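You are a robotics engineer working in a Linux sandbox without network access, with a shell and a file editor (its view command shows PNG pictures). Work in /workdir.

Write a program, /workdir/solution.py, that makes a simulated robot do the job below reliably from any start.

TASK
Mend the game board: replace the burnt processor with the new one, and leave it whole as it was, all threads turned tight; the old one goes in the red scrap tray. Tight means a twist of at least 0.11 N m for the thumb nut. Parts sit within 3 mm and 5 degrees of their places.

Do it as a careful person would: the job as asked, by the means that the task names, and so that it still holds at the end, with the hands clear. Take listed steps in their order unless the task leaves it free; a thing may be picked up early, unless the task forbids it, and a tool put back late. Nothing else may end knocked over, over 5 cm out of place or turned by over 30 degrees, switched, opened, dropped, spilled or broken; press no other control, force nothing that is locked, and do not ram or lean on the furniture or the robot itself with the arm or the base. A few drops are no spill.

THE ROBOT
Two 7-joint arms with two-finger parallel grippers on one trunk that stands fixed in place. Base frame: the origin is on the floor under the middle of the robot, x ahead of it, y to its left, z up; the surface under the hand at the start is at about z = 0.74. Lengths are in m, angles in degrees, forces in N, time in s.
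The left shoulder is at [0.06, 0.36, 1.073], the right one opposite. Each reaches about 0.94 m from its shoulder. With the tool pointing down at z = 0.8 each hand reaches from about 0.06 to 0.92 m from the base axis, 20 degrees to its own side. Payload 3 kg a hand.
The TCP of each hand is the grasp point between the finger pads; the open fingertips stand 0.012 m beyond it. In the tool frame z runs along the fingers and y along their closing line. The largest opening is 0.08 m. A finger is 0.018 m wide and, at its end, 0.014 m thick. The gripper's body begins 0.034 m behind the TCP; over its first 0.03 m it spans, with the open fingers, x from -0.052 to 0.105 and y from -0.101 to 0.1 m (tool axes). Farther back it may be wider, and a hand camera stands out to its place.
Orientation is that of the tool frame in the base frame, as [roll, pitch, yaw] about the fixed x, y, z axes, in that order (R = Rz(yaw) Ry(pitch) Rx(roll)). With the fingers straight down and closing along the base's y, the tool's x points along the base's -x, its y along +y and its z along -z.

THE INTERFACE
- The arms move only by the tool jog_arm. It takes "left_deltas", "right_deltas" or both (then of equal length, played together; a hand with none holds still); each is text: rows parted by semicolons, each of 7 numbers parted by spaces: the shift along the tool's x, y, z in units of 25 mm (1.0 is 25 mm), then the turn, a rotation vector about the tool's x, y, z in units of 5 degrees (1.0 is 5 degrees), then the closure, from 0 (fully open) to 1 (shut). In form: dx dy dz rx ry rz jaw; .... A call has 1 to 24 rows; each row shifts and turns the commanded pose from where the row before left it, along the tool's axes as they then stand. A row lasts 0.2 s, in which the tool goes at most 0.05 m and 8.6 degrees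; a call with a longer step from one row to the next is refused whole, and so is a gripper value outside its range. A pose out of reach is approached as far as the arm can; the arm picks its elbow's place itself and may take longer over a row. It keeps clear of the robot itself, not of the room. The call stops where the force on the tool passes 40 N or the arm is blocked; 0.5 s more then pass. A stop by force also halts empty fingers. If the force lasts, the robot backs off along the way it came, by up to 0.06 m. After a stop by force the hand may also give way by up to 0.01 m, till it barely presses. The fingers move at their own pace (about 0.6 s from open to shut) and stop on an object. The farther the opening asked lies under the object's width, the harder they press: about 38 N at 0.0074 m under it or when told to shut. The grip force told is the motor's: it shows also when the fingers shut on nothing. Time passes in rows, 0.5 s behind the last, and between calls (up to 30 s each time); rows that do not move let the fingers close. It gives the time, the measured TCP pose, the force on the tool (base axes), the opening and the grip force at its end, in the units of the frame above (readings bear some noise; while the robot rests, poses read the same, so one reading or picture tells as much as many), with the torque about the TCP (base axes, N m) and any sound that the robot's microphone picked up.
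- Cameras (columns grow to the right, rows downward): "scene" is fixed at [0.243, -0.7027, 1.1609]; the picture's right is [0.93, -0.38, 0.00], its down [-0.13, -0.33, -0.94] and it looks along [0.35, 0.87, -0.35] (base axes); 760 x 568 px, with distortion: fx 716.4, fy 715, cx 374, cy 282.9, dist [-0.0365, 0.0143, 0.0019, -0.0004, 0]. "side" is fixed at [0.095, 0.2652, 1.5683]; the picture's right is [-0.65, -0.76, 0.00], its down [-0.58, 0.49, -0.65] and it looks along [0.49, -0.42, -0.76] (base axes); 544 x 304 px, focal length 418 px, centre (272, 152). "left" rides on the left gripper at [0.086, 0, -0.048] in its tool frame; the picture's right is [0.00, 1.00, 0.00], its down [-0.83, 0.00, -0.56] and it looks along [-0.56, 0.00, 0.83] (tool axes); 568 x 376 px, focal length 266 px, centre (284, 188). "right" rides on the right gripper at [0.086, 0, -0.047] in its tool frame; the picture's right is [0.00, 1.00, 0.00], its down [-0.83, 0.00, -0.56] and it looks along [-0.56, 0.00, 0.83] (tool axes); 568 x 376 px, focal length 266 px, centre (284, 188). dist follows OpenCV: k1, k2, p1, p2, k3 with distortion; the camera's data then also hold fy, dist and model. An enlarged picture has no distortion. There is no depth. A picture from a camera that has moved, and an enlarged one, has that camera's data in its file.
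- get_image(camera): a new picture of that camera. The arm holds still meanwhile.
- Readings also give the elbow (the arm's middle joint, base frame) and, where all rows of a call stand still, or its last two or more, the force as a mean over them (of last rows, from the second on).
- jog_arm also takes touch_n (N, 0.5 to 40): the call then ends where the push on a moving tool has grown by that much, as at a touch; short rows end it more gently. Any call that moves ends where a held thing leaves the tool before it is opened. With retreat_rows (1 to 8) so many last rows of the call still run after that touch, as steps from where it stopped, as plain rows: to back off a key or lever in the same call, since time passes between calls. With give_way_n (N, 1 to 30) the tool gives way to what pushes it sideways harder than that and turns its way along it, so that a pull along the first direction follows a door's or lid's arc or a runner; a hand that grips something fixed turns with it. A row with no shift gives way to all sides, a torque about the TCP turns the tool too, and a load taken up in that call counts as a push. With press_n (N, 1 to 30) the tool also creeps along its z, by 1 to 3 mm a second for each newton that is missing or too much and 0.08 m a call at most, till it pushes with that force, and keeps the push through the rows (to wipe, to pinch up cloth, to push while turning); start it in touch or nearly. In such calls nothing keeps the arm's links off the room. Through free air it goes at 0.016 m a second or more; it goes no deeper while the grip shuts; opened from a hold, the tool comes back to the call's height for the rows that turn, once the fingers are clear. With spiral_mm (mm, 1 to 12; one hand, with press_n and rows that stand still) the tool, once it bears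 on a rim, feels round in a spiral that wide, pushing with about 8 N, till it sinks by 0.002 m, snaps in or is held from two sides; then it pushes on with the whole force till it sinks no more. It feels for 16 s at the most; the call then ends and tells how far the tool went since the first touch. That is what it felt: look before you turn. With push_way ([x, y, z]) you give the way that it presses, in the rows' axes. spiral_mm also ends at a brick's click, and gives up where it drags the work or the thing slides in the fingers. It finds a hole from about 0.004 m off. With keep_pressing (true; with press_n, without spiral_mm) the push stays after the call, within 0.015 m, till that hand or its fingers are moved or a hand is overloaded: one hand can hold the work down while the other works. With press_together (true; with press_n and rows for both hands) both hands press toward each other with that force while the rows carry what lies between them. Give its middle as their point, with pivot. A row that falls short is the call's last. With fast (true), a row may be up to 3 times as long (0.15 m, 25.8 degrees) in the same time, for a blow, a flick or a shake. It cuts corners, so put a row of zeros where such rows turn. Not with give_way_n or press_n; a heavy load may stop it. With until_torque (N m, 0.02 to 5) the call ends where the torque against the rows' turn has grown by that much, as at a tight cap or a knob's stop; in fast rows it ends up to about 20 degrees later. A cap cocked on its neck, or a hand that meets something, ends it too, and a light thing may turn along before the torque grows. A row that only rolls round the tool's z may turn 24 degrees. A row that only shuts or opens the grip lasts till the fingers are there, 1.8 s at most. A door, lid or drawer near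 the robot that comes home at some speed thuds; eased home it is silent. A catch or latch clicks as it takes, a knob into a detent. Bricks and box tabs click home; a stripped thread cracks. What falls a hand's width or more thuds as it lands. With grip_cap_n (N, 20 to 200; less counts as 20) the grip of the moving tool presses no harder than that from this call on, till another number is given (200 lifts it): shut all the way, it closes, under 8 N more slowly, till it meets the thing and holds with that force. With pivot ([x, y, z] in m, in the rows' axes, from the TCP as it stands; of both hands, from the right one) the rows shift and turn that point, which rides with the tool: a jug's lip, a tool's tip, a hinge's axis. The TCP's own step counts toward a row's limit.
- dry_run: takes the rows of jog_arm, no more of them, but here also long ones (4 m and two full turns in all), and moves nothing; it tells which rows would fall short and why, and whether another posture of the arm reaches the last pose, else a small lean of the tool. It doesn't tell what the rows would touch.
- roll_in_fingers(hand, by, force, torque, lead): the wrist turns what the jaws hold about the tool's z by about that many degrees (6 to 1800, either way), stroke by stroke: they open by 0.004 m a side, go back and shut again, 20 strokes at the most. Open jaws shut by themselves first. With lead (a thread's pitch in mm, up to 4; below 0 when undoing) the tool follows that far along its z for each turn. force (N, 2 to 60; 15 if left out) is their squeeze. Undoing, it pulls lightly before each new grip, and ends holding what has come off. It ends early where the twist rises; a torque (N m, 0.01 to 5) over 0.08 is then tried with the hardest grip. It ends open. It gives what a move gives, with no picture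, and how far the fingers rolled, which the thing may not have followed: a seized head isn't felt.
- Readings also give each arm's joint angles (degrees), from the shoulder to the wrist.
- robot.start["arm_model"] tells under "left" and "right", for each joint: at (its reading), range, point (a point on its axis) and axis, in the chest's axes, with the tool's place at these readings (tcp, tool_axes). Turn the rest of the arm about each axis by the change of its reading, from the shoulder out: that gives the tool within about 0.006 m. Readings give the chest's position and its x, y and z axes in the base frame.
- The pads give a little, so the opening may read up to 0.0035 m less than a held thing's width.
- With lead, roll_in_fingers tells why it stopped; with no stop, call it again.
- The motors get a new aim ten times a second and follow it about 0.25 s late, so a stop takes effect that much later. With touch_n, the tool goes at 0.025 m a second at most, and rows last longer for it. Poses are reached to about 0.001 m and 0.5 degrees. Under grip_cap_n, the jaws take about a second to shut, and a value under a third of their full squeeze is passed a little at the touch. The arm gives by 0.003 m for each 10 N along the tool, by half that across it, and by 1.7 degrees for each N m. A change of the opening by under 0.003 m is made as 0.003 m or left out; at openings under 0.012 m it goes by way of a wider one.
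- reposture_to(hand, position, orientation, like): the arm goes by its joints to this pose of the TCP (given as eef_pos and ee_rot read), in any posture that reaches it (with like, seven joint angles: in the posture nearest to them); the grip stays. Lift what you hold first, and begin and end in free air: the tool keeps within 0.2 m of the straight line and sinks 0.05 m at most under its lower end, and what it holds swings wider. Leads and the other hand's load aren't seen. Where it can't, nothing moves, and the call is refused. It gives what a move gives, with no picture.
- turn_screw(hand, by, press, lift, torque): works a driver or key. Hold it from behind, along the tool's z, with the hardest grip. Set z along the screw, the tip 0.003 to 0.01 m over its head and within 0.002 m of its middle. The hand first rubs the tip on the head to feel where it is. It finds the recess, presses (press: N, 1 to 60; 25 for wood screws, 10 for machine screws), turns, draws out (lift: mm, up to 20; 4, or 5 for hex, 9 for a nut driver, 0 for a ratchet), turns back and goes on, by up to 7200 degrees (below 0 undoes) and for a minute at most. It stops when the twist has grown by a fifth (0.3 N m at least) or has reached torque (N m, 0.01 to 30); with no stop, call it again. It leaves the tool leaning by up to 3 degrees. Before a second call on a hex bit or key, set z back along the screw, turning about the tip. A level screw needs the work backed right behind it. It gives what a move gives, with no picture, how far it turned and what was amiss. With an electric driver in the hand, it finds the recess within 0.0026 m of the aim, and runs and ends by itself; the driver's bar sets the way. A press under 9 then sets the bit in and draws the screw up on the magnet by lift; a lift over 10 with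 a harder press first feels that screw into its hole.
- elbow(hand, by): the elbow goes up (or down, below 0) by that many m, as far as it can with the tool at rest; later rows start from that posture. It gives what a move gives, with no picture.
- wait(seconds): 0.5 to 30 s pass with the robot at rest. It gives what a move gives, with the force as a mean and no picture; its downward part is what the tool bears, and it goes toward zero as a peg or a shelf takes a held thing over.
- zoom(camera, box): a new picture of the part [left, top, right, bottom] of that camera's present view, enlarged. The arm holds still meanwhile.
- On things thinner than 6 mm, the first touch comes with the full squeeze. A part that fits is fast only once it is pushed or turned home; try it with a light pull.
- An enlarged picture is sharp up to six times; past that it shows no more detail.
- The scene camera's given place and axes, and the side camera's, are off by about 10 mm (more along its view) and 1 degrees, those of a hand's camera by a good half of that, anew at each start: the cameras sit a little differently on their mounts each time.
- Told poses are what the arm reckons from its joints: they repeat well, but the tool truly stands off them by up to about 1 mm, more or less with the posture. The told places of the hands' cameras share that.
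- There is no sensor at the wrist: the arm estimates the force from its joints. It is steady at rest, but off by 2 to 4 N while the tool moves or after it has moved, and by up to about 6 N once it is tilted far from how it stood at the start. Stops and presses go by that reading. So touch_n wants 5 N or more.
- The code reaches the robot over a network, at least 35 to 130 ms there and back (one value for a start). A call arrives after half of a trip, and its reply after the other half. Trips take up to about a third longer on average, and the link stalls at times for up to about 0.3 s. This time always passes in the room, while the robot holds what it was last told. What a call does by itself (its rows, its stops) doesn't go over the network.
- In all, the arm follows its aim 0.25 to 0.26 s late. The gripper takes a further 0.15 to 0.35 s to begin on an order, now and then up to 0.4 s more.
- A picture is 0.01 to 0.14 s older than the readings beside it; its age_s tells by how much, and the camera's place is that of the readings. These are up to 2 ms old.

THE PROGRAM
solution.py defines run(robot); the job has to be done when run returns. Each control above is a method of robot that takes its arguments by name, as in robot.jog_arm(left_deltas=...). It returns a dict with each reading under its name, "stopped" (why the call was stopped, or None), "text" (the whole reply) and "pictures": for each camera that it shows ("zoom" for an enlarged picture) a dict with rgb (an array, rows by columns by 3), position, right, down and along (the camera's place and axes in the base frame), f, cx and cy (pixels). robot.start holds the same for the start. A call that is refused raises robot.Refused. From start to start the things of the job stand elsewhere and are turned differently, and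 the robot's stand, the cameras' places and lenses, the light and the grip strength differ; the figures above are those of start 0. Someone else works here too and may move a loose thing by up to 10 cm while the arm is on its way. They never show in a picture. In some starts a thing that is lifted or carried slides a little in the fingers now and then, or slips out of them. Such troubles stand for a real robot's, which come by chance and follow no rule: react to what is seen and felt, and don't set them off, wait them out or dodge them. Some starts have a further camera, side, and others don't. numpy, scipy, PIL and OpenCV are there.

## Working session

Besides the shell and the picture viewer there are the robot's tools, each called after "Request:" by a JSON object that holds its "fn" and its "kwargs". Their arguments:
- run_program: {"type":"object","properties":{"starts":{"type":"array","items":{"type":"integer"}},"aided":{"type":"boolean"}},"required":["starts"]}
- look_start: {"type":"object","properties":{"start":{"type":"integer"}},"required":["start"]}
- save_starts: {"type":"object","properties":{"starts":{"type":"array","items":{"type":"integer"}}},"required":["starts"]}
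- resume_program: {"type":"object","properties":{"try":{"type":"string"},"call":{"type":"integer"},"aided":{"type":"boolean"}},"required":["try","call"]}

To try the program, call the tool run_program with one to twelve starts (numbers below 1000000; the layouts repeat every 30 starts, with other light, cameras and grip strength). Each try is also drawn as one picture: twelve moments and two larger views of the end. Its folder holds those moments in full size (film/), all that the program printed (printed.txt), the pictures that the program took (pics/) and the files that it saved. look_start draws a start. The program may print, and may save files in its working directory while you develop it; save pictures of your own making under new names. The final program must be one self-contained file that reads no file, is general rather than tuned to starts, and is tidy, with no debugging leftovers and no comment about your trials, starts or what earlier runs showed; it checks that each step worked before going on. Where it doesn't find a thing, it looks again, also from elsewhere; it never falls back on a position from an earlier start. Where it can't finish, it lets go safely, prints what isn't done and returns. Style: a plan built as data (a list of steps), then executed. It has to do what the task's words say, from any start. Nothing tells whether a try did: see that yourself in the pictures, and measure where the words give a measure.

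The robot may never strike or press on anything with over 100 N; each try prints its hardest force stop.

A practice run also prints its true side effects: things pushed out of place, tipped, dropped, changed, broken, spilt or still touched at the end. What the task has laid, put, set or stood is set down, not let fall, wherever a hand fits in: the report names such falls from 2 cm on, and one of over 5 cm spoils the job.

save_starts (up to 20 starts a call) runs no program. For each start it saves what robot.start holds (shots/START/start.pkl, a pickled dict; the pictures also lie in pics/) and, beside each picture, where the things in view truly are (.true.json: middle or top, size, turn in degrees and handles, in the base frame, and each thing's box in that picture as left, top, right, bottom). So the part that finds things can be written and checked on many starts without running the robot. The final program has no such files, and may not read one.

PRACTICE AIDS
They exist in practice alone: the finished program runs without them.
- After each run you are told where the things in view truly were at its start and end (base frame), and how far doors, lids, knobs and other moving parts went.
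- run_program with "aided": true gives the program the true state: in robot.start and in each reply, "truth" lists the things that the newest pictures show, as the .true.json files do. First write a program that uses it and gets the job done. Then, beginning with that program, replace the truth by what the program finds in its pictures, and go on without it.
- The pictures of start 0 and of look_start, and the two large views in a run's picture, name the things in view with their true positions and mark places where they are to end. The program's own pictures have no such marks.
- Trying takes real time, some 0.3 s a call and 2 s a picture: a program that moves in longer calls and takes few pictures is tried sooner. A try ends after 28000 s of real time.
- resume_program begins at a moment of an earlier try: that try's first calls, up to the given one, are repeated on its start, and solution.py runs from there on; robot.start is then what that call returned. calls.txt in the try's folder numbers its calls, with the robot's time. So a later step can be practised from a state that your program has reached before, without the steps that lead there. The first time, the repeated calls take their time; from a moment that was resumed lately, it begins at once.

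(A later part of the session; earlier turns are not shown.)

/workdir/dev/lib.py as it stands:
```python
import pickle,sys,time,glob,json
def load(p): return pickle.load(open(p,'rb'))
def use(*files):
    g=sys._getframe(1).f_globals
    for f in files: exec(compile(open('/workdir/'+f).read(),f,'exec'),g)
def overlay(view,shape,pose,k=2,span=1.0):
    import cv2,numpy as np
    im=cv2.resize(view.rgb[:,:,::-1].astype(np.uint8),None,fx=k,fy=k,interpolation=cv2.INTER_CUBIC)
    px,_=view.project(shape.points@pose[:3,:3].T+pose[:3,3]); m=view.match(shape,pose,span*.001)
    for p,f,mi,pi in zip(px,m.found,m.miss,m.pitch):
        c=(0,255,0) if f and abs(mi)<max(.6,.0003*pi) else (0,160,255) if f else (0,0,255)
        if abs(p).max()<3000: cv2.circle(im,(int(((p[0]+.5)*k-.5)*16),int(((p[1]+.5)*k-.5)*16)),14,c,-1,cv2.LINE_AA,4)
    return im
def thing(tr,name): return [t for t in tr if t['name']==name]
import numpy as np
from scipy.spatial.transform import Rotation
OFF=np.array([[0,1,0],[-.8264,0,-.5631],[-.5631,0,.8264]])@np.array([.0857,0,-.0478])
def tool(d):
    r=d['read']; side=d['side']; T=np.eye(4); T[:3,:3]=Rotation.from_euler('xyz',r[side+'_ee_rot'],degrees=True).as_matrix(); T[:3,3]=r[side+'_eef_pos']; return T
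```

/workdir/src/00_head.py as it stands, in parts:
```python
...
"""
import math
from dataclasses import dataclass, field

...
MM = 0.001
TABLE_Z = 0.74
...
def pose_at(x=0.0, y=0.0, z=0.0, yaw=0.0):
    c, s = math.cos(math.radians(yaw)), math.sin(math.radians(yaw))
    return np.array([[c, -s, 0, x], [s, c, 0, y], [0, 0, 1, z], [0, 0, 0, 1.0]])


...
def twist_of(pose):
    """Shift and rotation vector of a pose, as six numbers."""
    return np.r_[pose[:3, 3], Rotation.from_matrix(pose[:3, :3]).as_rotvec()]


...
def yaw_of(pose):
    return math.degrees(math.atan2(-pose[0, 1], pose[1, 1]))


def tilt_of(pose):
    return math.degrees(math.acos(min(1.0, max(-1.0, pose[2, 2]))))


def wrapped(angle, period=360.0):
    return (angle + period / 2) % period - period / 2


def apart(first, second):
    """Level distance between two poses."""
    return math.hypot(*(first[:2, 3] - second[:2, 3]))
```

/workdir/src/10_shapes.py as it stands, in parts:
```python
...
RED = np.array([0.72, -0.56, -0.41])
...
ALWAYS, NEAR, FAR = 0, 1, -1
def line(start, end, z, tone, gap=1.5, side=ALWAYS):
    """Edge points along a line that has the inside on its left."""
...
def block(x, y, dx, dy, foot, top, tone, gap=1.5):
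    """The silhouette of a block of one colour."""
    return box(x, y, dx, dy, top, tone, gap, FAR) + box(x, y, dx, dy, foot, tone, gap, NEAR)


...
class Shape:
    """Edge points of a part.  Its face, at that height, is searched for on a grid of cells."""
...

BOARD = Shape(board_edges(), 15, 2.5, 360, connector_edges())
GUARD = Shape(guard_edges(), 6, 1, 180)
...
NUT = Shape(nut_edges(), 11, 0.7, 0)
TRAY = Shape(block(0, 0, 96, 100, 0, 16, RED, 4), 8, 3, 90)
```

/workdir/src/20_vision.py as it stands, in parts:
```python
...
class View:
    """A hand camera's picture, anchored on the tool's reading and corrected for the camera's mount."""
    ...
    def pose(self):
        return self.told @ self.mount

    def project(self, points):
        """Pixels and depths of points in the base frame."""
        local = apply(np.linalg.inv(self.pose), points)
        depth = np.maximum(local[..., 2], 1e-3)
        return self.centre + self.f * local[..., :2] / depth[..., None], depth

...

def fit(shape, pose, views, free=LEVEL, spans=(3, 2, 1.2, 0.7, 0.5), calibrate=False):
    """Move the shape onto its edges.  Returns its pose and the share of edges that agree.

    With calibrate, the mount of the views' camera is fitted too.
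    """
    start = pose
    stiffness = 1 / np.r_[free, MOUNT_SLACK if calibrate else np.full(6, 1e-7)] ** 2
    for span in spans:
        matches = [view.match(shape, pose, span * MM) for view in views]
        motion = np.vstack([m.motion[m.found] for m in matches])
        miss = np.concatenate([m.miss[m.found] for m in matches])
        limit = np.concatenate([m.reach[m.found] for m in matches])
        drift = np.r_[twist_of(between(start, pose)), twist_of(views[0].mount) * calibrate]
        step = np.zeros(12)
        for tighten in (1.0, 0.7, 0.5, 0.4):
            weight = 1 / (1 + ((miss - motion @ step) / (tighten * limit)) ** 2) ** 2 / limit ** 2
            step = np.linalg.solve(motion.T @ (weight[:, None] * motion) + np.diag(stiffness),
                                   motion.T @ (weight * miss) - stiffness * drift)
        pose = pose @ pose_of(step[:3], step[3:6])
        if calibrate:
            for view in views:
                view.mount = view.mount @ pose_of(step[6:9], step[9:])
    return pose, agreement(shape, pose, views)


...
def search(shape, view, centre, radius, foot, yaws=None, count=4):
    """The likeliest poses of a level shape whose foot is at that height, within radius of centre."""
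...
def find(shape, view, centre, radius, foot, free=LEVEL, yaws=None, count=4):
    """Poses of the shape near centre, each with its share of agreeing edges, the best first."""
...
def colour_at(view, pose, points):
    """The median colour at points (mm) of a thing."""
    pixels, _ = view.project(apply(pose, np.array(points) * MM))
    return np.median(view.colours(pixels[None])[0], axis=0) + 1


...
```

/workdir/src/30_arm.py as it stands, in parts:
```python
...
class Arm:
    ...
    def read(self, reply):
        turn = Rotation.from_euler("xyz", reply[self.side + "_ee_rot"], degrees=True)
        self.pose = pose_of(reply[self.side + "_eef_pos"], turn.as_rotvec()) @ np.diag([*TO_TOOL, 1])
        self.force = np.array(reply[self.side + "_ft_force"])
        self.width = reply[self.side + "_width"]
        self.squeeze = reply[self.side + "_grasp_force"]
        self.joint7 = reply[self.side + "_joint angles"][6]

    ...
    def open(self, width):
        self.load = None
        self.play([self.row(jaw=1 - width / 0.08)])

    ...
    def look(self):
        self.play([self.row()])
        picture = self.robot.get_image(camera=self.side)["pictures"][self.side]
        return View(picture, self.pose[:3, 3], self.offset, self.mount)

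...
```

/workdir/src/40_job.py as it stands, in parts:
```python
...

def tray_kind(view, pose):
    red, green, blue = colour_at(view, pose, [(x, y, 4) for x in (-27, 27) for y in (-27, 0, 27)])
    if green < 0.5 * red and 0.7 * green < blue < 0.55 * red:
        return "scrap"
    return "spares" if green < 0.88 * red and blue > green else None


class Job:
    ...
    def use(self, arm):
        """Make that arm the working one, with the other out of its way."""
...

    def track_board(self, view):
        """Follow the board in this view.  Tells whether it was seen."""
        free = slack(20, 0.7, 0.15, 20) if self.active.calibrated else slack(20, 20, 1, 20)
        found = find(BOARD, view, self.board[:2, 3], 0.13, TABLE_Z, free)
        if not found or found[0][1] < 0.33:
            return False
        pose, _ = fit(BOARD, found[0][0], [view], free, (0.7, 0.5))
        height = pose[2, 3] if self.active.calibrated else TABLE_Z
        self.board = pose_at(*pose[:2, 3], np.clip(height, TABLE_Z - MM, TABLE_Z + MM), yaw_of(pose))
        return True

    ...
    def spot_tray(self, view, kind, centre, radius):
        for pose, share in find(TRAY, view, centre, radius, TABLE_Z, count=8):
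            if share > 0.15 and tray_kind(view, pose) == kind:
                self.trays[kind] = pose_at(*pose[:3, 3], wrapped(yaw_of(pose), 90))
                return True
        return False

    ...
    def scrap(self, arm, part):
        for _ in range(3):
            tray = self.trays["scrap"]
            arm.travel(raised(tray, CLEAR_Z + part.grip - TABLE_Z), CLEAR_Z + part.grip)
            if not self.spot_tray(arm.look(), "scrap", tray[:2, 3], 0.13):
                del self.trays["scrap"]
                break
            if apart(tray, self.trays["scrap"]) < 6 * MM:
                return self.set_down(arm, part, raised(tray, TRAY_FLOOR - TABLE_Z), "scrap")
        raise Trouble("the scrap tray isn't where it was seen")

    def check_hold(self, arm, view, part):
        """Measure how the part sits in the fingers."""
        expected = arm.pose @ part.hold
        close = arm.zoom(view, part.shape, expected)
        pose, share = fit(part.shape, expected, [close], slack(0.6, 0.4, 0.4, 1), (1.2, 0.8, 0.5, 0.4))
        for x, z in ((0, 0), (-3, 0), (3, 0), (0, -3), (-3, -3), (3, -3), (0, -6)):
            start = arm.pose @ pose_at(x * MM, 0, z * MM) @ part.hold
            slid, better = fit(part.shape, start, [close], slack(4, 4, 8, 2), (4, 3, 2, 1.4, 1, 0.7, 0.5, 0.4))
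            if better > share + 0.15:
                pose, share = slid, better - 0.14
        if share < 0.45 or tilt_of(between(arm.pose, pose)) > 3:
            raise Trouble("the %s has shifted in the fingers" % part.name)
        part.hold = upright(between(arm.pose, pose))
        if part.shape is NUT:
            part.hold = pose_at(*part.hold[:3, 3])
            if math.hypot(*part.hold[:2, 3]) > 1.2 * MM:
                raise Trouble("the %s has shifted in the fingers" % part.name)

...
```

```bash
cd /workdir; cat > dev/spy.py <<'EOF'


# ======================= development logging (not part of the final program)
import pickle as _pk, time as _tm, traceback as _tb
_L = open("log.txt", "w")
_S = dict(t=0.0, n=0, truth=None, views=[], depth=0)
def _log(*a):
    print("%6.1f %4d " % (_S["t"], _S["n"]) + "  " * _S["depth"] + " ".join(str(x) for x in a), file=_L, flush=True)
def _p(pose):
    if pose is None: return "None"
    return "(%.1f %.1f %.1f y%.1f t%.1f)" % (*(pose[:3, 3] * 1e3), yaw_of(pose), tilt_of(pose))
def _fmt(x):
    if isinstance(x, np.ndarray) and x.shape == (4, 4): return _p(x)
    if isinstance(x, Part): return "<%s %s>" % (x.name, x.place)
    if isinstance(x, Arm): return x.side
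    if isinstance(x, View): return "view%d" % x.number
    if isinstance(x, Shape): return [k for k, v in globals().items() if v is x][0]
    if isinstance(x, (float, np.floating)): return "%.4f" % x
    if isinstance(x, (list, tuple)): return "[" + " ".join(_fmt(v) for v in x[:5]) + "]"
    if isinstance(x, np.ndarray): return np.array2string(x, precision=3, suppress_small=True, threshold=8).replace("\n", "")
    return str(x)
class _Robot:
    def __init__(s, robot):
        s.robot, s.start, s.Refused = robot, robot.start, robot.Refused
        s.truth(robot.start)
    def truth(s, r):
        tr = r.get("truth")
        if not tr: return
        _S["truth"] = tr
        things = tr["things"] if isinstance(tr, dict) else tr
        seen = _S.setdefault("seen", {})
        k = {}
        for t in things:
            if "centre" not in t or "yaw" not in t: continue
            k[t["name"]] = k.get(t["name"], 0) + 1
            key = t["name"] + str(k[t["name"]])
            val = "%s yaw %.0f tilt %s" % ([round(v * 1e3) for v in t["centre"]], t["yaw"] + 90, t.get("tilt"))
            if seen.get(key) != val:
                seen[key] = val; _log("      TRUTH", key, val)
    def __getattr__(s, name):
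        def call(**kw):
            _S["n"] += 1
            r = getattr(s.robot, name)(**kw)
            _S["t"] = r.get("time", _S["t"])
            side = "left" if "left_deltas" in kw or kw.get("hand") == "left" else "right"
            if name in ("get_image", "zoom"):
                s.truth(r)
            else:
                rows = kw.get(side + "_deltas", "")
                opts = {k: v for k, v in kw.items() if not k.endswith("deltas")}
                _log("  . %s %s n%d %s -> %s w%.1f g%.0f F%s M%.2f j7 %.0f %s" % (name[:4], side[0], rows.count(";") + 1, opts or "",
                     np.round(np.array(r[side + "_eef_pos"]) * 1e3, 1).tolist(), r[side + "_width"] * 1e3, r[side + "_grasp_force"],
                     np.round(r[side + "_ft_force"], 1).tolist(), r[side + "_moment"][2], r[side + "_joint angles"][6], "STOP " + r["stopped"] if r["stopped"] else ""))
                extra = [l for l in r["text"].split("\n") if l and not l.startswith(("left_", "right_", "time", "chest"))]
                if extra and (name != "jog_arm" or "sound" in r["text"].lower() or "reach" in r["text"] or "press_n" in kw or "heard" in r["text"]): _log("    text:", " | ".join(extra)[:400])
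            return r
        return call
_vi = View.__init__
def _view_init(self, picture, tcp, offset, mount):
    _vi(self, picture, tcp, offset, mount)
    self.number = _S["n"]
    _S["views"].append(dict(n=_S["n"], told=self.told, mount=mount, f=self.f, centre=self.centre, truth=_S["truth"], tcp=np.array(tcp)))
View.__init__ = _view_init
def _wrap(owner, name, quiet=False):
    f = getattr(owner, name) if owner else globals()[name]
    def g(*a, **k):
        args = " ".join(_fmt(x) for x in (a[1:] if owner else a))
        if not quiet: _log(name, args)
        _S["depth"] += 1; t0 = _tm.process_time()
        try:
            r = f(*a, **k)
        except Exception as e:
            _S["depth"] -= 1; _log("!!", name, type(e).__name__, e); raise
        _S["depth"] -= 1
        if quiet: _log(name, args, "=>", _fmt(r), "cpu%.1f" % (_tm.process_time() - t0))
        elif r is not None: _log(name, "=>", _fmt(r))
        if name == "check_hold": _log("hold", _p(a[-1].hold), twist_of(a[-1].hold)[3:].round(3))
        if name == "track_board": _log("board", _p(a[0].board))
        if name == "calibrate": _log("board", _p(a[0].board), "mount", (twist_of(a[1].mount) * ([1e3] * 3 + [57.3] * 3)).round(2))
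        if name == "settle": _log("settled", ((a[0].pose - a[1])[:3, 3] * 1e3).round(2), "yaw %.2f tilt %.2f" % (wrapped(yaw_of(a[0].pose) - yaw_of(a[1])), tilt_of(a[0].pose)))
        return r
    if owner: setattr(owner, name, g)
    else: globals()[name] = g
    return f, g
_swap = {}
for _n, _f in list(vars(Job).items()):
    if callable(_f) and not _n.startswith("_") and _n not in ("survey", "use", "arm_for", "ready"):
        _a, _b = _wrap(Job, _n); _swap[_a] = _b
PLAN = [(s[0], _swap.get(s[1], s[1]), *s[2:]) for s in PLAN]
for _n in ("settle", "feel"): _wrap(Arm, _n)
for _n in ("find", "tray_kind"): _wrap(None, _n, True)
_fit = fit
def fit(shape, pose, views, *a, **k):
    r = _fit(shape, pose, views, *a, **k)
    import sys
    if sys._getframe(1).f_code.co_name not in ("find", "<listcomp>"):
        _log("fit", _fmt(shape), _fmt(views), _p(pose), "=>", _p(r[0]), "%.2f" % r[1])
    return r
_run = run
def run(robot):
    try:
        _run(_Robot(robot))
        print("sim time %.0f, calls %d" % (_S["t"], _S["n"]))
    except Exception:
        _log(_tb.format_exc()); print(_tb.format_exc()[-600:])
    finally:
        _pk.dump(_S["views"], open("views.pkl", "wb"))
EOF
cat > build.sh <<'EOF'
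#!/bin/sh
# build.sh [dev]
cd /workdir
if [ "$1" = dev ]; then cat src/*.py dev/spy.py $2 > solution.py; else cat src/*.py > solution.py; fi
python3 -m py_compile solution.py && wc -l solution.py
EOF
chmod +x build.sh
python3 - <<'EOF'
import re
p='/workdir/src/40_job.py'; s=open(p).read()
s=s.replace("""    if green < 0.5 * red and 0.7 * green < blue < 0.55 * red:""","""    if green < 0.56 * red and 0.7 * green < blue < 0.57 * red:""")
s=s.replace("""        for pose, share in find(TRAY, view, centre, radius, TABLE_Z, count=8):
            if share > 0.15 and tray_kind(view, pose) == kind:
                self.trays[kind] = pose_at(*pose[:3, 3], wrapped(yaw_of(pose), 90))
                return True
""","""        for score, pose in search(TRAY, view, centre, radius, TABLE_Z, count=8):
            if score > 0.4 and tray_kind(view, pose) == kind:
                self.trays[kind] = pose_at(*pose[:3, 3], wrapped(yaw_of(pose), 90))
                return True
""")
s=s.replace("""if apart(tray, self.trays["scrap"]) < 6 * MM:""","""if apart(tray, self.trays["scrap"]) < 10 * MM:""")
open(p,'w').write(s)
EOF
cat > dev/t14.py <<'EOF'
from lib import *
use('src/00_head.py','src/10_shapes.py','src/20_vision.py','src/30_arm.py','src/40_job.py')
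np.set_printoptions(precision=2,suppress=True,linewidth=170)
for s in range(30):
    st=load(f'/workdir/shots/{s}/start.pkl'); o=''
    for side in('left','right'):
        tr=json.load(open(glob.glob(f'/workdir/shots/{s}/pics/*{side}*.true.json')[0]))['things']
        v=View(st['pictures'][side],np.array(st[side+'_eef_pos']),OFF,np.eye(4))
        t=time.time()
        for kind,name in(('scrap','red scrap tray'),('spares','pink spares tray')):
            if (kind=='scrap')!=(side=='left'): continue
            g=thing(tr,name); fs=search(TRAY,v,v.pose[:2,3]+(.2,0),.4,TABLE_Z,count=8)
            for q,p in fs[:3]:
                c=colour_at(v,p,[(x, y, 4) for x in (-27, 27) for y in (-27, 0, 27)])
                o+=' [%s %.2f %s]'%(str(tray_kind(v,p))[:2],q,'%3.0f'%(np.linalg.norm(p[:2,3]-g[0]['centre'][:2])*1e3) if g else ' - ')
    print(s,o,'%.1f'%(time.time()-t))
EOF
cd dev; python3 t14.py
```

```text
0  [sc 0.89   7] [sc 0.82  11] [sc 0.70   9] [sp 0.96   5] [No 0.72 260] [sp 0.59  12] 0.1
1  [sc 0.68  14] [sc 0.57  28] [No 0.57 155] [sp 0.92   3] [sp 0.81  12] [No 0.65 251] 0.1
2  [sc 0.90  12] [sc 0.85   3] [sc 0.74  17] [No 0.73 374] [No 0.59 358] [No 0.57 383] 0.1
3  [sc 0.92   5] [sc 0.87  24] [sc 0.85  12] [sp 0.91   9] [sp 0.67  20] [No 0.64 320] 0.1
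4  [sc 0.95  10] [sc 0.80  14] [sc 0.77   8] [sp 0.92   6] [sp 0.85   9] [sp 0.69  15] 0.1
5  [sc 0.93  10] [sc 0.92  18] [sc 0.85  14] [sp 0.92   9] [sp 0.67  18] [sp 0.65  11] 0.1
6  [sc 0.93   2] [sc 0.82  11] [sc 0.80  12] [sp 0.91  14] [sp 0.85   8] [No 0.62 230] 0.1
7  [sc 0.90   9] [sc 0.83   4] [sc 0.75  16] [sp 0.91   2] [sp 0.81  13] [No 0.77 277] 0.1
8  [sc 0.93   7] [sc 0.88  11] [sc 0.77  18] [sp 0.90   9] [sc 0.72 527] [sp 0.69   7] 0.0
9  [sc 0.92  10] [sc 0.86   4] [sc 0.82  28] [sp 0.93  14] [sp 0.77  16] [sp 0.71  24] 0.0
10  [sc 0.97   7] [sc 0.84  11] [sc 0.78  17] [No 0.64 485] [No 0.63 241] [sp 0.58   6] 0.1
11  [sc 0.87  12] [sc 0.81  11] [sc 0.76   6] [sp 0.86   2] [sp 0.70  16] [sp 0.68  28] 0.0
12  [sc 0.89  16] [sc 0.85  11] [sc 0.85   6] [sp 0.93   8] [sp 0.86   4] [sp 0.62  10] 0.1
13  [sc 0.88   2] [sc 0.82  15] [sc 0.80  10] [sp 0.93   8] [sp 0.65   9] [sp 0.60  18] 0.0
14  [sc 0.96  10] [sc 0.87   3] [sc 0.75  14] [sp 0.90   7] [sp 0.77   8] [No 0.65 181] 0.0
15  [sc 0.94   0] [sc 0.91  15] [sc 0.81  13] [sp 0.91   8] [No 0.80 263] [sp 0.79   6] 0.0
16  [sc 0.86  15] [sc 0.80  11] [sc 0.80  15] [sp 0.86   6] [No 0.72 328] [sp 0.69   7] 0.0
17  [sc 0.92  17] [sc 0.89   7] [sc 0.78  19] [sp 0.92   5] [sp 0.79  16] [sp 0.64  28] 0.0
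18  [sc 0.93   7] [sc 0.83  13] [sc 0.79  22] [sp 0.92   3] [sp 0.81  14] [sp 0.64  26] 0.0
19  [sc 0.93   6] [sc 0.86  17] [sc 0.82  16] [sp 0.90  14] [sp 0.73  28] [sp 0.63  41] 0.1
20  [sc 0.90   3] [sc 0.85  21] [sc 0.81  11] [sp 0.92   7] [sp 0.74  14] [No 0.61 218] 0.0
21  [sc 0.92   2] [sc 0.88  17] [sc 0.79  11] [sp 0.91   9] [sp 0.77  19] [No 0.68 208] 0.1
22  [sc 0.94   5] [sc 0.83  17] [sc 0.82  14] [sp 0.91   5] [No 0.75 284] [sp 0.72  13] 0.1
23  [sc 0.92  23] [sc 0.89  14] [sc 0.80   8] [sp 0.86   8] [No 0.64 347] [sp 0.61   5] 0.1
24  [sc 0.92   4] [sc 0.92  15] [sc 0.82  16] [sp 0.91   6] [sp 0.74  19] [No 0.60 290] 0.1
25  [sc 0.91  19] [sc 0.85  13] [sc 0.84  11] [sp 0.90  10] [sp 0.85   2] [No 0.71 301] 0.0
26  [sc 0.94   8] [sc 0.86   7] [sc 0.70  20] [sp 0.90   9] [sp 0.85   4] [No 0.66 458] 0.0
27  [sc 0.91   5] [sc 0.84   7] [sc 0.84  23] [sp 0.90   5] [sp 0.80  15] [No 0.77 288] 0.0
28  [sc 0.86  13] [sc 0.81  18] [sc 0.78   6] [sp 0.87  19] [sp 0.74  15] [sp 0.53  26] 0.1
29  [sc 0.88   9] [sc 0.70   9] [sc 0.69  21] [sp 0.94   5] [sp 0.70   8] [sp 0.65  16] 0.0
```

```bash
cd /workdir; python3 - <<'EOF'
p='/workdir/src/20_vision.py'; s=open(p).read()
s=s.replace('''    def project(self, points):
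        """Pixels''','''    def reds(self):
        """The same view with all that is reddish in plain red, and the rest in black."""
        view = copy.copy(self)
        smooth = cv2.GaussianBlur(self.rgb, (0, 0), 1)
        view.rgb = (smooth[..., :1] > 1.08 * smooth[..., 1:2] + 4) * np.float32([255, 0, 0])
        view.blurred = {}
        return view

    def project(self, points):
        """Pixels''')
open(p,'w').write(s)
p='/workdir/src/00_head.py'; s=open(p).read()
s=s.replace("import math\n","import copy\nimport math\n")
open(p,'w').write(s)
p='/workdir/src/10_shapes.py'; s=open(p).read()
s=s.replace('''BOARD = Shape(''','''def tray_edges():
    walls = [point for point in block(0, 0, 96, 100, 0, 16, RED, 4)
             if point[0] < 47.9 or abs(point[1]) > 36 or point[-1] == NEAR]
    return walls + line((48, -35), (48, 35), 30, RED, 4, FAR)


BOARD = Shape(''')
s=s.replace("TRAY = Shape(block(0, 0, 96, 100, 0, 16, RED, 4), 8, 3, 90)","TRAY = Shape(tray_edges(), 8, 3, 360)")
open(p,'w').write(s)
p='/workdir/src/40_job.py'; s=open(p).read()
s=s.replace("search(TRAY, view, centre","search(TRAY, view.reds(), centre").replace("if score > 0.4 and tray_kind","if score > 0.45 and tray_kind")
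open(p,'w').write(s)
EOF
cd dev; sed -i 's/search(TRAY,v,/search(TRAY,v.reds(),/' t14.py; python3 t14.py
```

```text
0  [sc 0.97   6] [sc 0.65   7] [sc 0.60  16] [sp 0.96   8] [sp 0.76   5] [sp 0.69   9] 0.1
1  [sc 0.66   9] [sc 0.57  18] [sc 0.53  31] [sp 0.94   3] [sp 0.74  12] [sp 0.58  14] 0.1
2  [sc 0.96   6] [sc 0.70  19] [sc 0.63  16] [sp 0.54   9] [sp 0.40  15] [sp 0.38  22] 0.1
3  [sc 0.87  12] [sc 0.78   5] [sc 0.76  24] [sp 0.86   9] [sp 0.72  11] [sp 0.68  20] 0.1
4  [sc 0.97   7] [sc 0.62  14] [sc 0.61  19] [sp 0.92   9] [sp 0.77  11] [sp 0.66   7] 0.1
5  [sc 0.96  12] [sc 0.73  22] [sc 0.68   9] [sp 0.95   7] [sp 0.74  18] [sp 0.68  19] 0.1
6  [sc 0.98   2] [sc 0.67  11] [sc 0.62  13] [sp 0.95  11] [sp 0.73  17] [sp 0.66  12] 0.1
7  [sc 0.96   6] [sc 0.68  16] [sc 0.63  10] [sp 0.93   2] [sp 0.85  13] [sp 0.58  14] 0.1
8  [sc 0.96   4] [sc 0.72  14] [sc 0.65  16] [sp 0.91   1] [sp 0.67  13] [sp 0.67  13] 0.2
9  [sc 0.84  16] [sc 0.71   4] [sc 0.70  30] [sp 0.92  13] [sp 0.75  14] [sp 0.69  18] 0.1
10  [sc 0.96   7] [sc 0.74  11] [sc 0.60  17] [sp 0.59   6] [sp 0.48  18] [sp 0.43   7] 0.2
11  [sc 0.95  10] [sc 0.67  22] [sc 0.65  10] [sp 0.90  11] [sp 0.72   3] [sp 0.71  22] 0.1
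12  [sc 0.94  10] [sc 0.69  22] [sc 0.65  12] [sp 0.94   3] [sp 0.81  14] [sp 0.74  15] 0.1
13  [sc 0.94   6] [sc 0.70  15] [sc 0.64  15] [sp 0.96   8] [sp 0.66  20] [sp 0.59  19] 0.1
14  [sc 0.97   7] [sc 0.70   6] [sc 0.65  16] [sp 0.95   6] [sp 0.73  16] [sp 0.64  11] 0.1
15  [sc 0.94   7] [sc 0.74  19] [sc 0.64  17] [sp 0.95   6] [sp 0.74  18] [sp 0.67  18] 0.1
16  [sc 0.93  11] [sc 0.70   5] [sc 0.70  15] [sp 0.88   6] [sp 0.69   7] [sp 0.52  15] 0.1
17  [sc 0.96  11] [sc 0.70  21] [sc 0.63  24] [sp 0.96   8] [sp 0.75  19] [sp 0.67  20] 0.1
18  [sc 0.95   8] [sc 0.68  13] [sc 0.65   6] [sp 0.94   5] [sp 0.77  18] [sp 0.65  15] 0.1
19  [sc 0.89   5] [sc 0.72  18] [sc 0.68   9] [sp 0.91  17] [sp 0.74  28] [sp 0.70   5] 0.1
20  [sc 0.95   8] [sc 0.72  21] [sc 0.64  19] [sp 0.92   2] [sp 0.72  14] [sp 0.62  11] 0.1
21  [sc 0.97   8] [sc 0.71  20] [sc 0.62  17] [sp 0.95  12] [sp 0.72  23] [sp 0.64  24] 0.1
22  [sc 0.97   5] [sc 0.65  17] [sc 0.61  13] [sp 0.93   2] [sp 0.76  14] [sp 0.57  12] 0.1
23  [sc 0.97  17] [sc 0.71  28] [sc 0.66  30] [sp 0.85   8] [sp 0.65   5] [sp 0.51  20] 0.2
24  [sc 0.95   3] [sc 0.75  15] [sc 0.64  10] [sp 0.88  11] [sp 0.70  19] [sp 0.67   7] 0.1
25  [sc 0.94  15] [sc 0.71  26] [sc 0.69  13] [sp 0.92   4] [sp 0.79  10] [sp 0.60   8] 0.1
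26  [sc 0.97   5] [sc 0.68  12] [sc 0.64  17] [sp 0.93   9] [sp 0.75   4] [sp 0.60  21] 0.1
27  [sc 0.90  12] [sc 0.73  23] [sc 0.71   1] [sp 0.93   7] [sp 0.79  18] [sp 0.62  13] 0.1
28  [sc 0.91  11] [sc 0.71   7] [sc 0.66  17] [sp 0.86  17] [sp 0.62  14] [sp 0.55  10] 0.1
29  [sc 0.84   9] [sc 0.73   9] [No 0.55 205] [sp 0.95   8] [sp 0.75   5] [sp 0.60  10] 0.1
```

```bash
cd /workdir; ./build.sh dev
```

```text
1287 solution.py
```

Request:
{"fn": "run_program", "kwargs": {"starts": [0,2,3], "aided": true}}

```text
start 0: the program ran to its end; ended at 184 s after 123 calls; force stops 2, the hardest at 40 N; side effects: none; picture: runs/012_start0/film.png
truly, at the start (base frame, m): game board middle [0.487, -0.017, 0.776], turned -90.0 degrees; heat sink middle [0.487, 0.003, 0.775], turned -90.0 degrees; cooling fan middle [0.486, 0.003, 0.792], turned -90.0 degrees; fan guard middle [0.486, 0.003, 0.803], turned -90.0 degrees; new processor middle [0.6, -0.254, 0.756], turned -66.0 degrees; thumb nut middle [0.466, 0.023, 0.811], turned -90.0 degrees; thumb nut middle [0.507, -0.017, 0.811], turned -90.0 degrees; burnt processor middle [0.487, 0.003, 0.761], turned -90.0 degrees; game scrap top [0.587, 0.248, 0.744], turned -109.0 degrees; red scrap tray middle [0.587, 0.248, 0.755], turned -109.0 degrees; pink spares tray middle [0.6, -0.254, 0.755], turned -66.0 degrees; game board leaflet middle [0.824, -0.029, 0.873], turned -78.0 degrees; yellow cloth middle [0.639, 0.487, 0.756], its own corners [[0.615, 0.555, 0.741], [0.564, 0.472, 0.741], [0.694, 0.367, 0.741], [0.734, 0.545, 0.741]], 34% lying open; orange t-shirt middle [0.649, -0.53, 0.77], its own corners (two of the hem, then the upper outer ends) [[0.571, -0.509, 0.742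], [0.638, -0.559, 0.745], [0.636, -0.615, 0.741], [0.593, -0.441, 0.741]], the middle of its top edge [0.746, -0.555, 0.749], 18% lying open
truly, at the end (base frame, m): game board middle [0.486, -0.017, 0.776], turned -90.0 degrees; heat sink middle [0.487, 0.003, 0.775], turned -90.0 degrees; cooling fan middle [0.486, 0.003, 0.792], turned -90.0 degrees; fan guard middle [0.486, 0.003, 0.803], turned -90.0 degrees; new processor middle [0.6, -0.254, 0.756], turned -66.0 degrees; thumb nut middle [0.46, 0.113, 0.745], turned -157.0 degrees; thumb nut middle [0.506, -0.017, 0.811], turned -90.0 degrees; burnt processor middle [0.486, 0.003, 0.761], turned -90.0 degrees; game scrap top [0.587, 0.248, 0.744], turned -109.0 degrees; red scrap tray middle [0.587, 0.248, 0.755], turned -109.0 degrees; yellow cloth middle [0.639, 0.487, 0.756], its own corners [[0.615, 0.555, 0.741], [0.564, 0.472, 0.741], [0.694, 0.367, 0.741], [0.734, 0.545, 0.741]], 34% lying open; pink spares tray middle [0.6, -0.254, 0.755], turned -66.0 degrees; orange t-shirt middle [0.649, -0.53, 0.77], its own corners (two of the hem, then the upper outer ends) [[0.571, -0.509, 0.742], [0.638, -0.559, 0.745], [0.636, -0.615, 0.741], [0.593, -0.441, 0.741]], the middle of its top edge [0.746, -0.555, 0.749], 18% lying open; teal handheld middle [0.57, 0.66, 0.749], turned 0.0 degrees; brown mailer right inner wall middle [0.426, 0.72, 0.741], turned to 0.0 degrees (shut 90.0, open 0.0); brown mailer right wall top middle [0.426, 0.752, 0.741], turned to 0.0 degrees (shut 90.0, open 0.0)
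truly, parts that move: brown mailer right inner wall turns from 90 (shut) to 0 (open) degrees: 0 at the start, 0 to 0 on the way, 0 at the end; brown mailer right wall top turns from 90 (shut) to 0 (open) degrees: 0 at the start, 0 to 0 on the way, 0 at the end
  trouble: the first nut slipped out of the hand
  trouble: the hand can't get down to the first nut
  trouble: the left arm was stopped on its way
  trouble: the left arm was stopped on its way
  trouble: the hand can't get down to the first nut
Not done: take off the first nut; take off the second nut; take off the fan guard; take off the fan; take off the heat sink; put the burnt processor in the scrap tray; put in the new processor; put on the heat sink; put on the fan; put on the fan guard; screw the first nut tight; screw the second nut tight
sim time 184, calls 123

start 2: the program ran to its end; ended at 975 s after 745 calls; force stops 0; side effects: none; picture: runs/012_start2/film.png
truly, at the start (base frame, m): game board middle [0.517, 0.112, 0.776], turned -56.0 degrees; heat sink middle [0.506, 0.129, 0.775], turned -56.0 degrees; cooling fan middle [0.506, 0.129, 0.792], turned -56.0 degrees; fan guard middle [0.506, 0.129, 0.803], turned -56.0 degrees; new processor middle [0.548, -0.217, 0.756], turned -111.0 degrees; thumb nut middle [0.478, 0.134, 0.811], turned -56.0 degrees; thumb nut middle [0.534, 0.124, 0.811], turned -56.0 degrees; burnt processor middle [0.506, 0.129, 0.761], turned -56.0 degrees; game scrap top [0.565, 0.336, 0.744], turned -100.0 degrees; pink spares tray middle [0.548, -0.217, 0.755], turned -111.0 degrees; red scrap tray middle [0.565, 0.336, 0.755], turned -100.0 degrees; yellow cloth middle [0.59, 0.536, 0.756], its own corners [[0.565, 0.605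, 0.741], [0.514, 0.522, 0.741], [0.644, 0.417, 0.741], [0.684, 0.595, 0.741]], 34% lying open; game board leaflet middle [0.837, 0.139, 0.873], turned -86.0 degrees; orange t-shirt middle [0.598, -0.48, 0.77], its own corners (two of the hem, then the upper outer ends) [[0.521, -0.46, 0.742], [0.588, -0.509, 0.745], [0.586, -0.566, 0.741], [0.543, -0.391, 0.741]], the middle of its top edge [0.696, -0.505, 0.749], 18% lying open; teal handheld middle [0.52, 0.71, 0.749], turned 0.0 degrees
truly, at the end (base frame, m): game board middle [0.515, 0.115, 0.776], turned -55.0 degrees; heat sink middle [0.503, 0.13, 0.774], turned -55.0 degrees; cooling fan middle [0.504, 0.131, 0.792], turned -55.0 degrees; fan guard middle [0.504, 0.131, 0.802], turned -56.0 degrees; new processor middle [0.503, 0.131, 0.761], turned -56.0 degrees; thumb nut middle [0.475, 0.136, 0.811], turned 110.0 degrees; thumb nut middle [0.531, 0.126, 0.811], turned 108.0 degrees; burnt processor middle [0.569, 0.34, 0.748], turned -96.0 degrees; game scrap top [0.565, 0.336, 0.744], turned -100.0 degrees; orange t-shirt middle [0.598, -0.48, 0.77], its own corners (two of the hem, then the upper outer ends) [[0.521, -0.46, 0.742], [0.588, -0.509, 0.745], [0.586, -0.566, 0.741], [0.543, -0.391, 0.741]], the middle of its top edge [0.696, -0.505, 0.749], 18% lying open; red scrap tray middle [0.565, 0.336, 0.755], turned -100.0 degrees; yellow cloth middle [0.59, 0.536, 0.756], its own corners [[0.565, 0.605, 0.741], [0.514, 0.522, 0.741], [0.644, 0.417, 0.741], [0.684, 0.595, 0.741]], 34% lying open; pink spares tray middle [0.548, -0.217, 0.755], turned -111.0 degrees; teal handheld middle [0.52, 0.71, 0.749], turned 0.0 degrees
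  trouble: the first nut has shifted in the fingers
  trouble: the first nut has shifted in the fingers
  trouble: the second nut has shifted in the fingers
  trouble: the second nut has shifted in the fingers
  trouble: the second nut has shifted in the fingers
  trouble: the second nut has shifted in the fingers
The board is mended.
sim time 975, calls 745

start 3: the program ran to its end; ended at 885 s after 620 calls; force stops 0; side effects: none; picture: runs/012_start3/film.png
truly, at the start (base frame, m): game board middle [0.687, 0.075, 0.776], turned -108.0 degrees; heat sink middle [0.693, 0.094, 0.775], turned -108.0 degrees; cooling fan middle [0.693, 0.094, 0.792], turned -108.0 degrees; fan guard middle [0.693, 0.094, 0.803], turned -108.0 degrees; new processor middle [0.759, -0.267, 0.756], turned -108.0 degrees; thumb nut middle [0.68, 0.119, 0.811], turned -108.0 degrees; thumb nut middle [0.706, 0.069, 0.811], turned -108.0 degrees; burnt processor middle [0.693, 0.094, 0.761], turned -108.0 degrees; game scrap top [0.741, 0.287, 0.744], turned -85.0 degrees; pink spares tray middle [0.759, -0.267, 0.755], turned -108.0 degrees; red scrap tray middle [0.741, 0.287, 0.755], turned -85.0 degrees
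truly, at the end (base frame, m): game board middle [0.686, 0.076, 0.776], turned -108.0 degrees; heat sink middle [0.691, 0.095, 0.775], turned -108.0 degrees; cooling fan middle [0.691, 0.095, 0.792], turned -108.0 degrees; fan guard middle [0.692, 0.095, 0.802], turned -108.0 degrees; new processor middle [0.691, 0.094, 0.761], turned -108.0 degrees; thumb nut middle [0.679, 0.12, 0.811], turned 127.0 degrees; thumb nut middle [0.705, 0.07, 0.811], turned -152.0 degrees; burnt processor middle [0.742, 0.289, 0.748], turned -81.0 degrees; game scrap top [0.741, 0.287, 0.744], turned -85.0 degrees; red scrap tray middle [0.741, 0.287, 0.755], turned -85.0 degrees; pink spares tray middle [0.759, -0.267, 0.755], turned -108.0 degrees
truly, parts that move: brown mailer right inner wall turns from 90 (shut) to 0 (open) degrees: 0 at the start, 0 to 0 on the way, 0 at the end
  trouble: the new processor slipped out of the hand
  trouble: the second nut has shifted in the fingers
The board is mended.
sim time 885, calls 620
```

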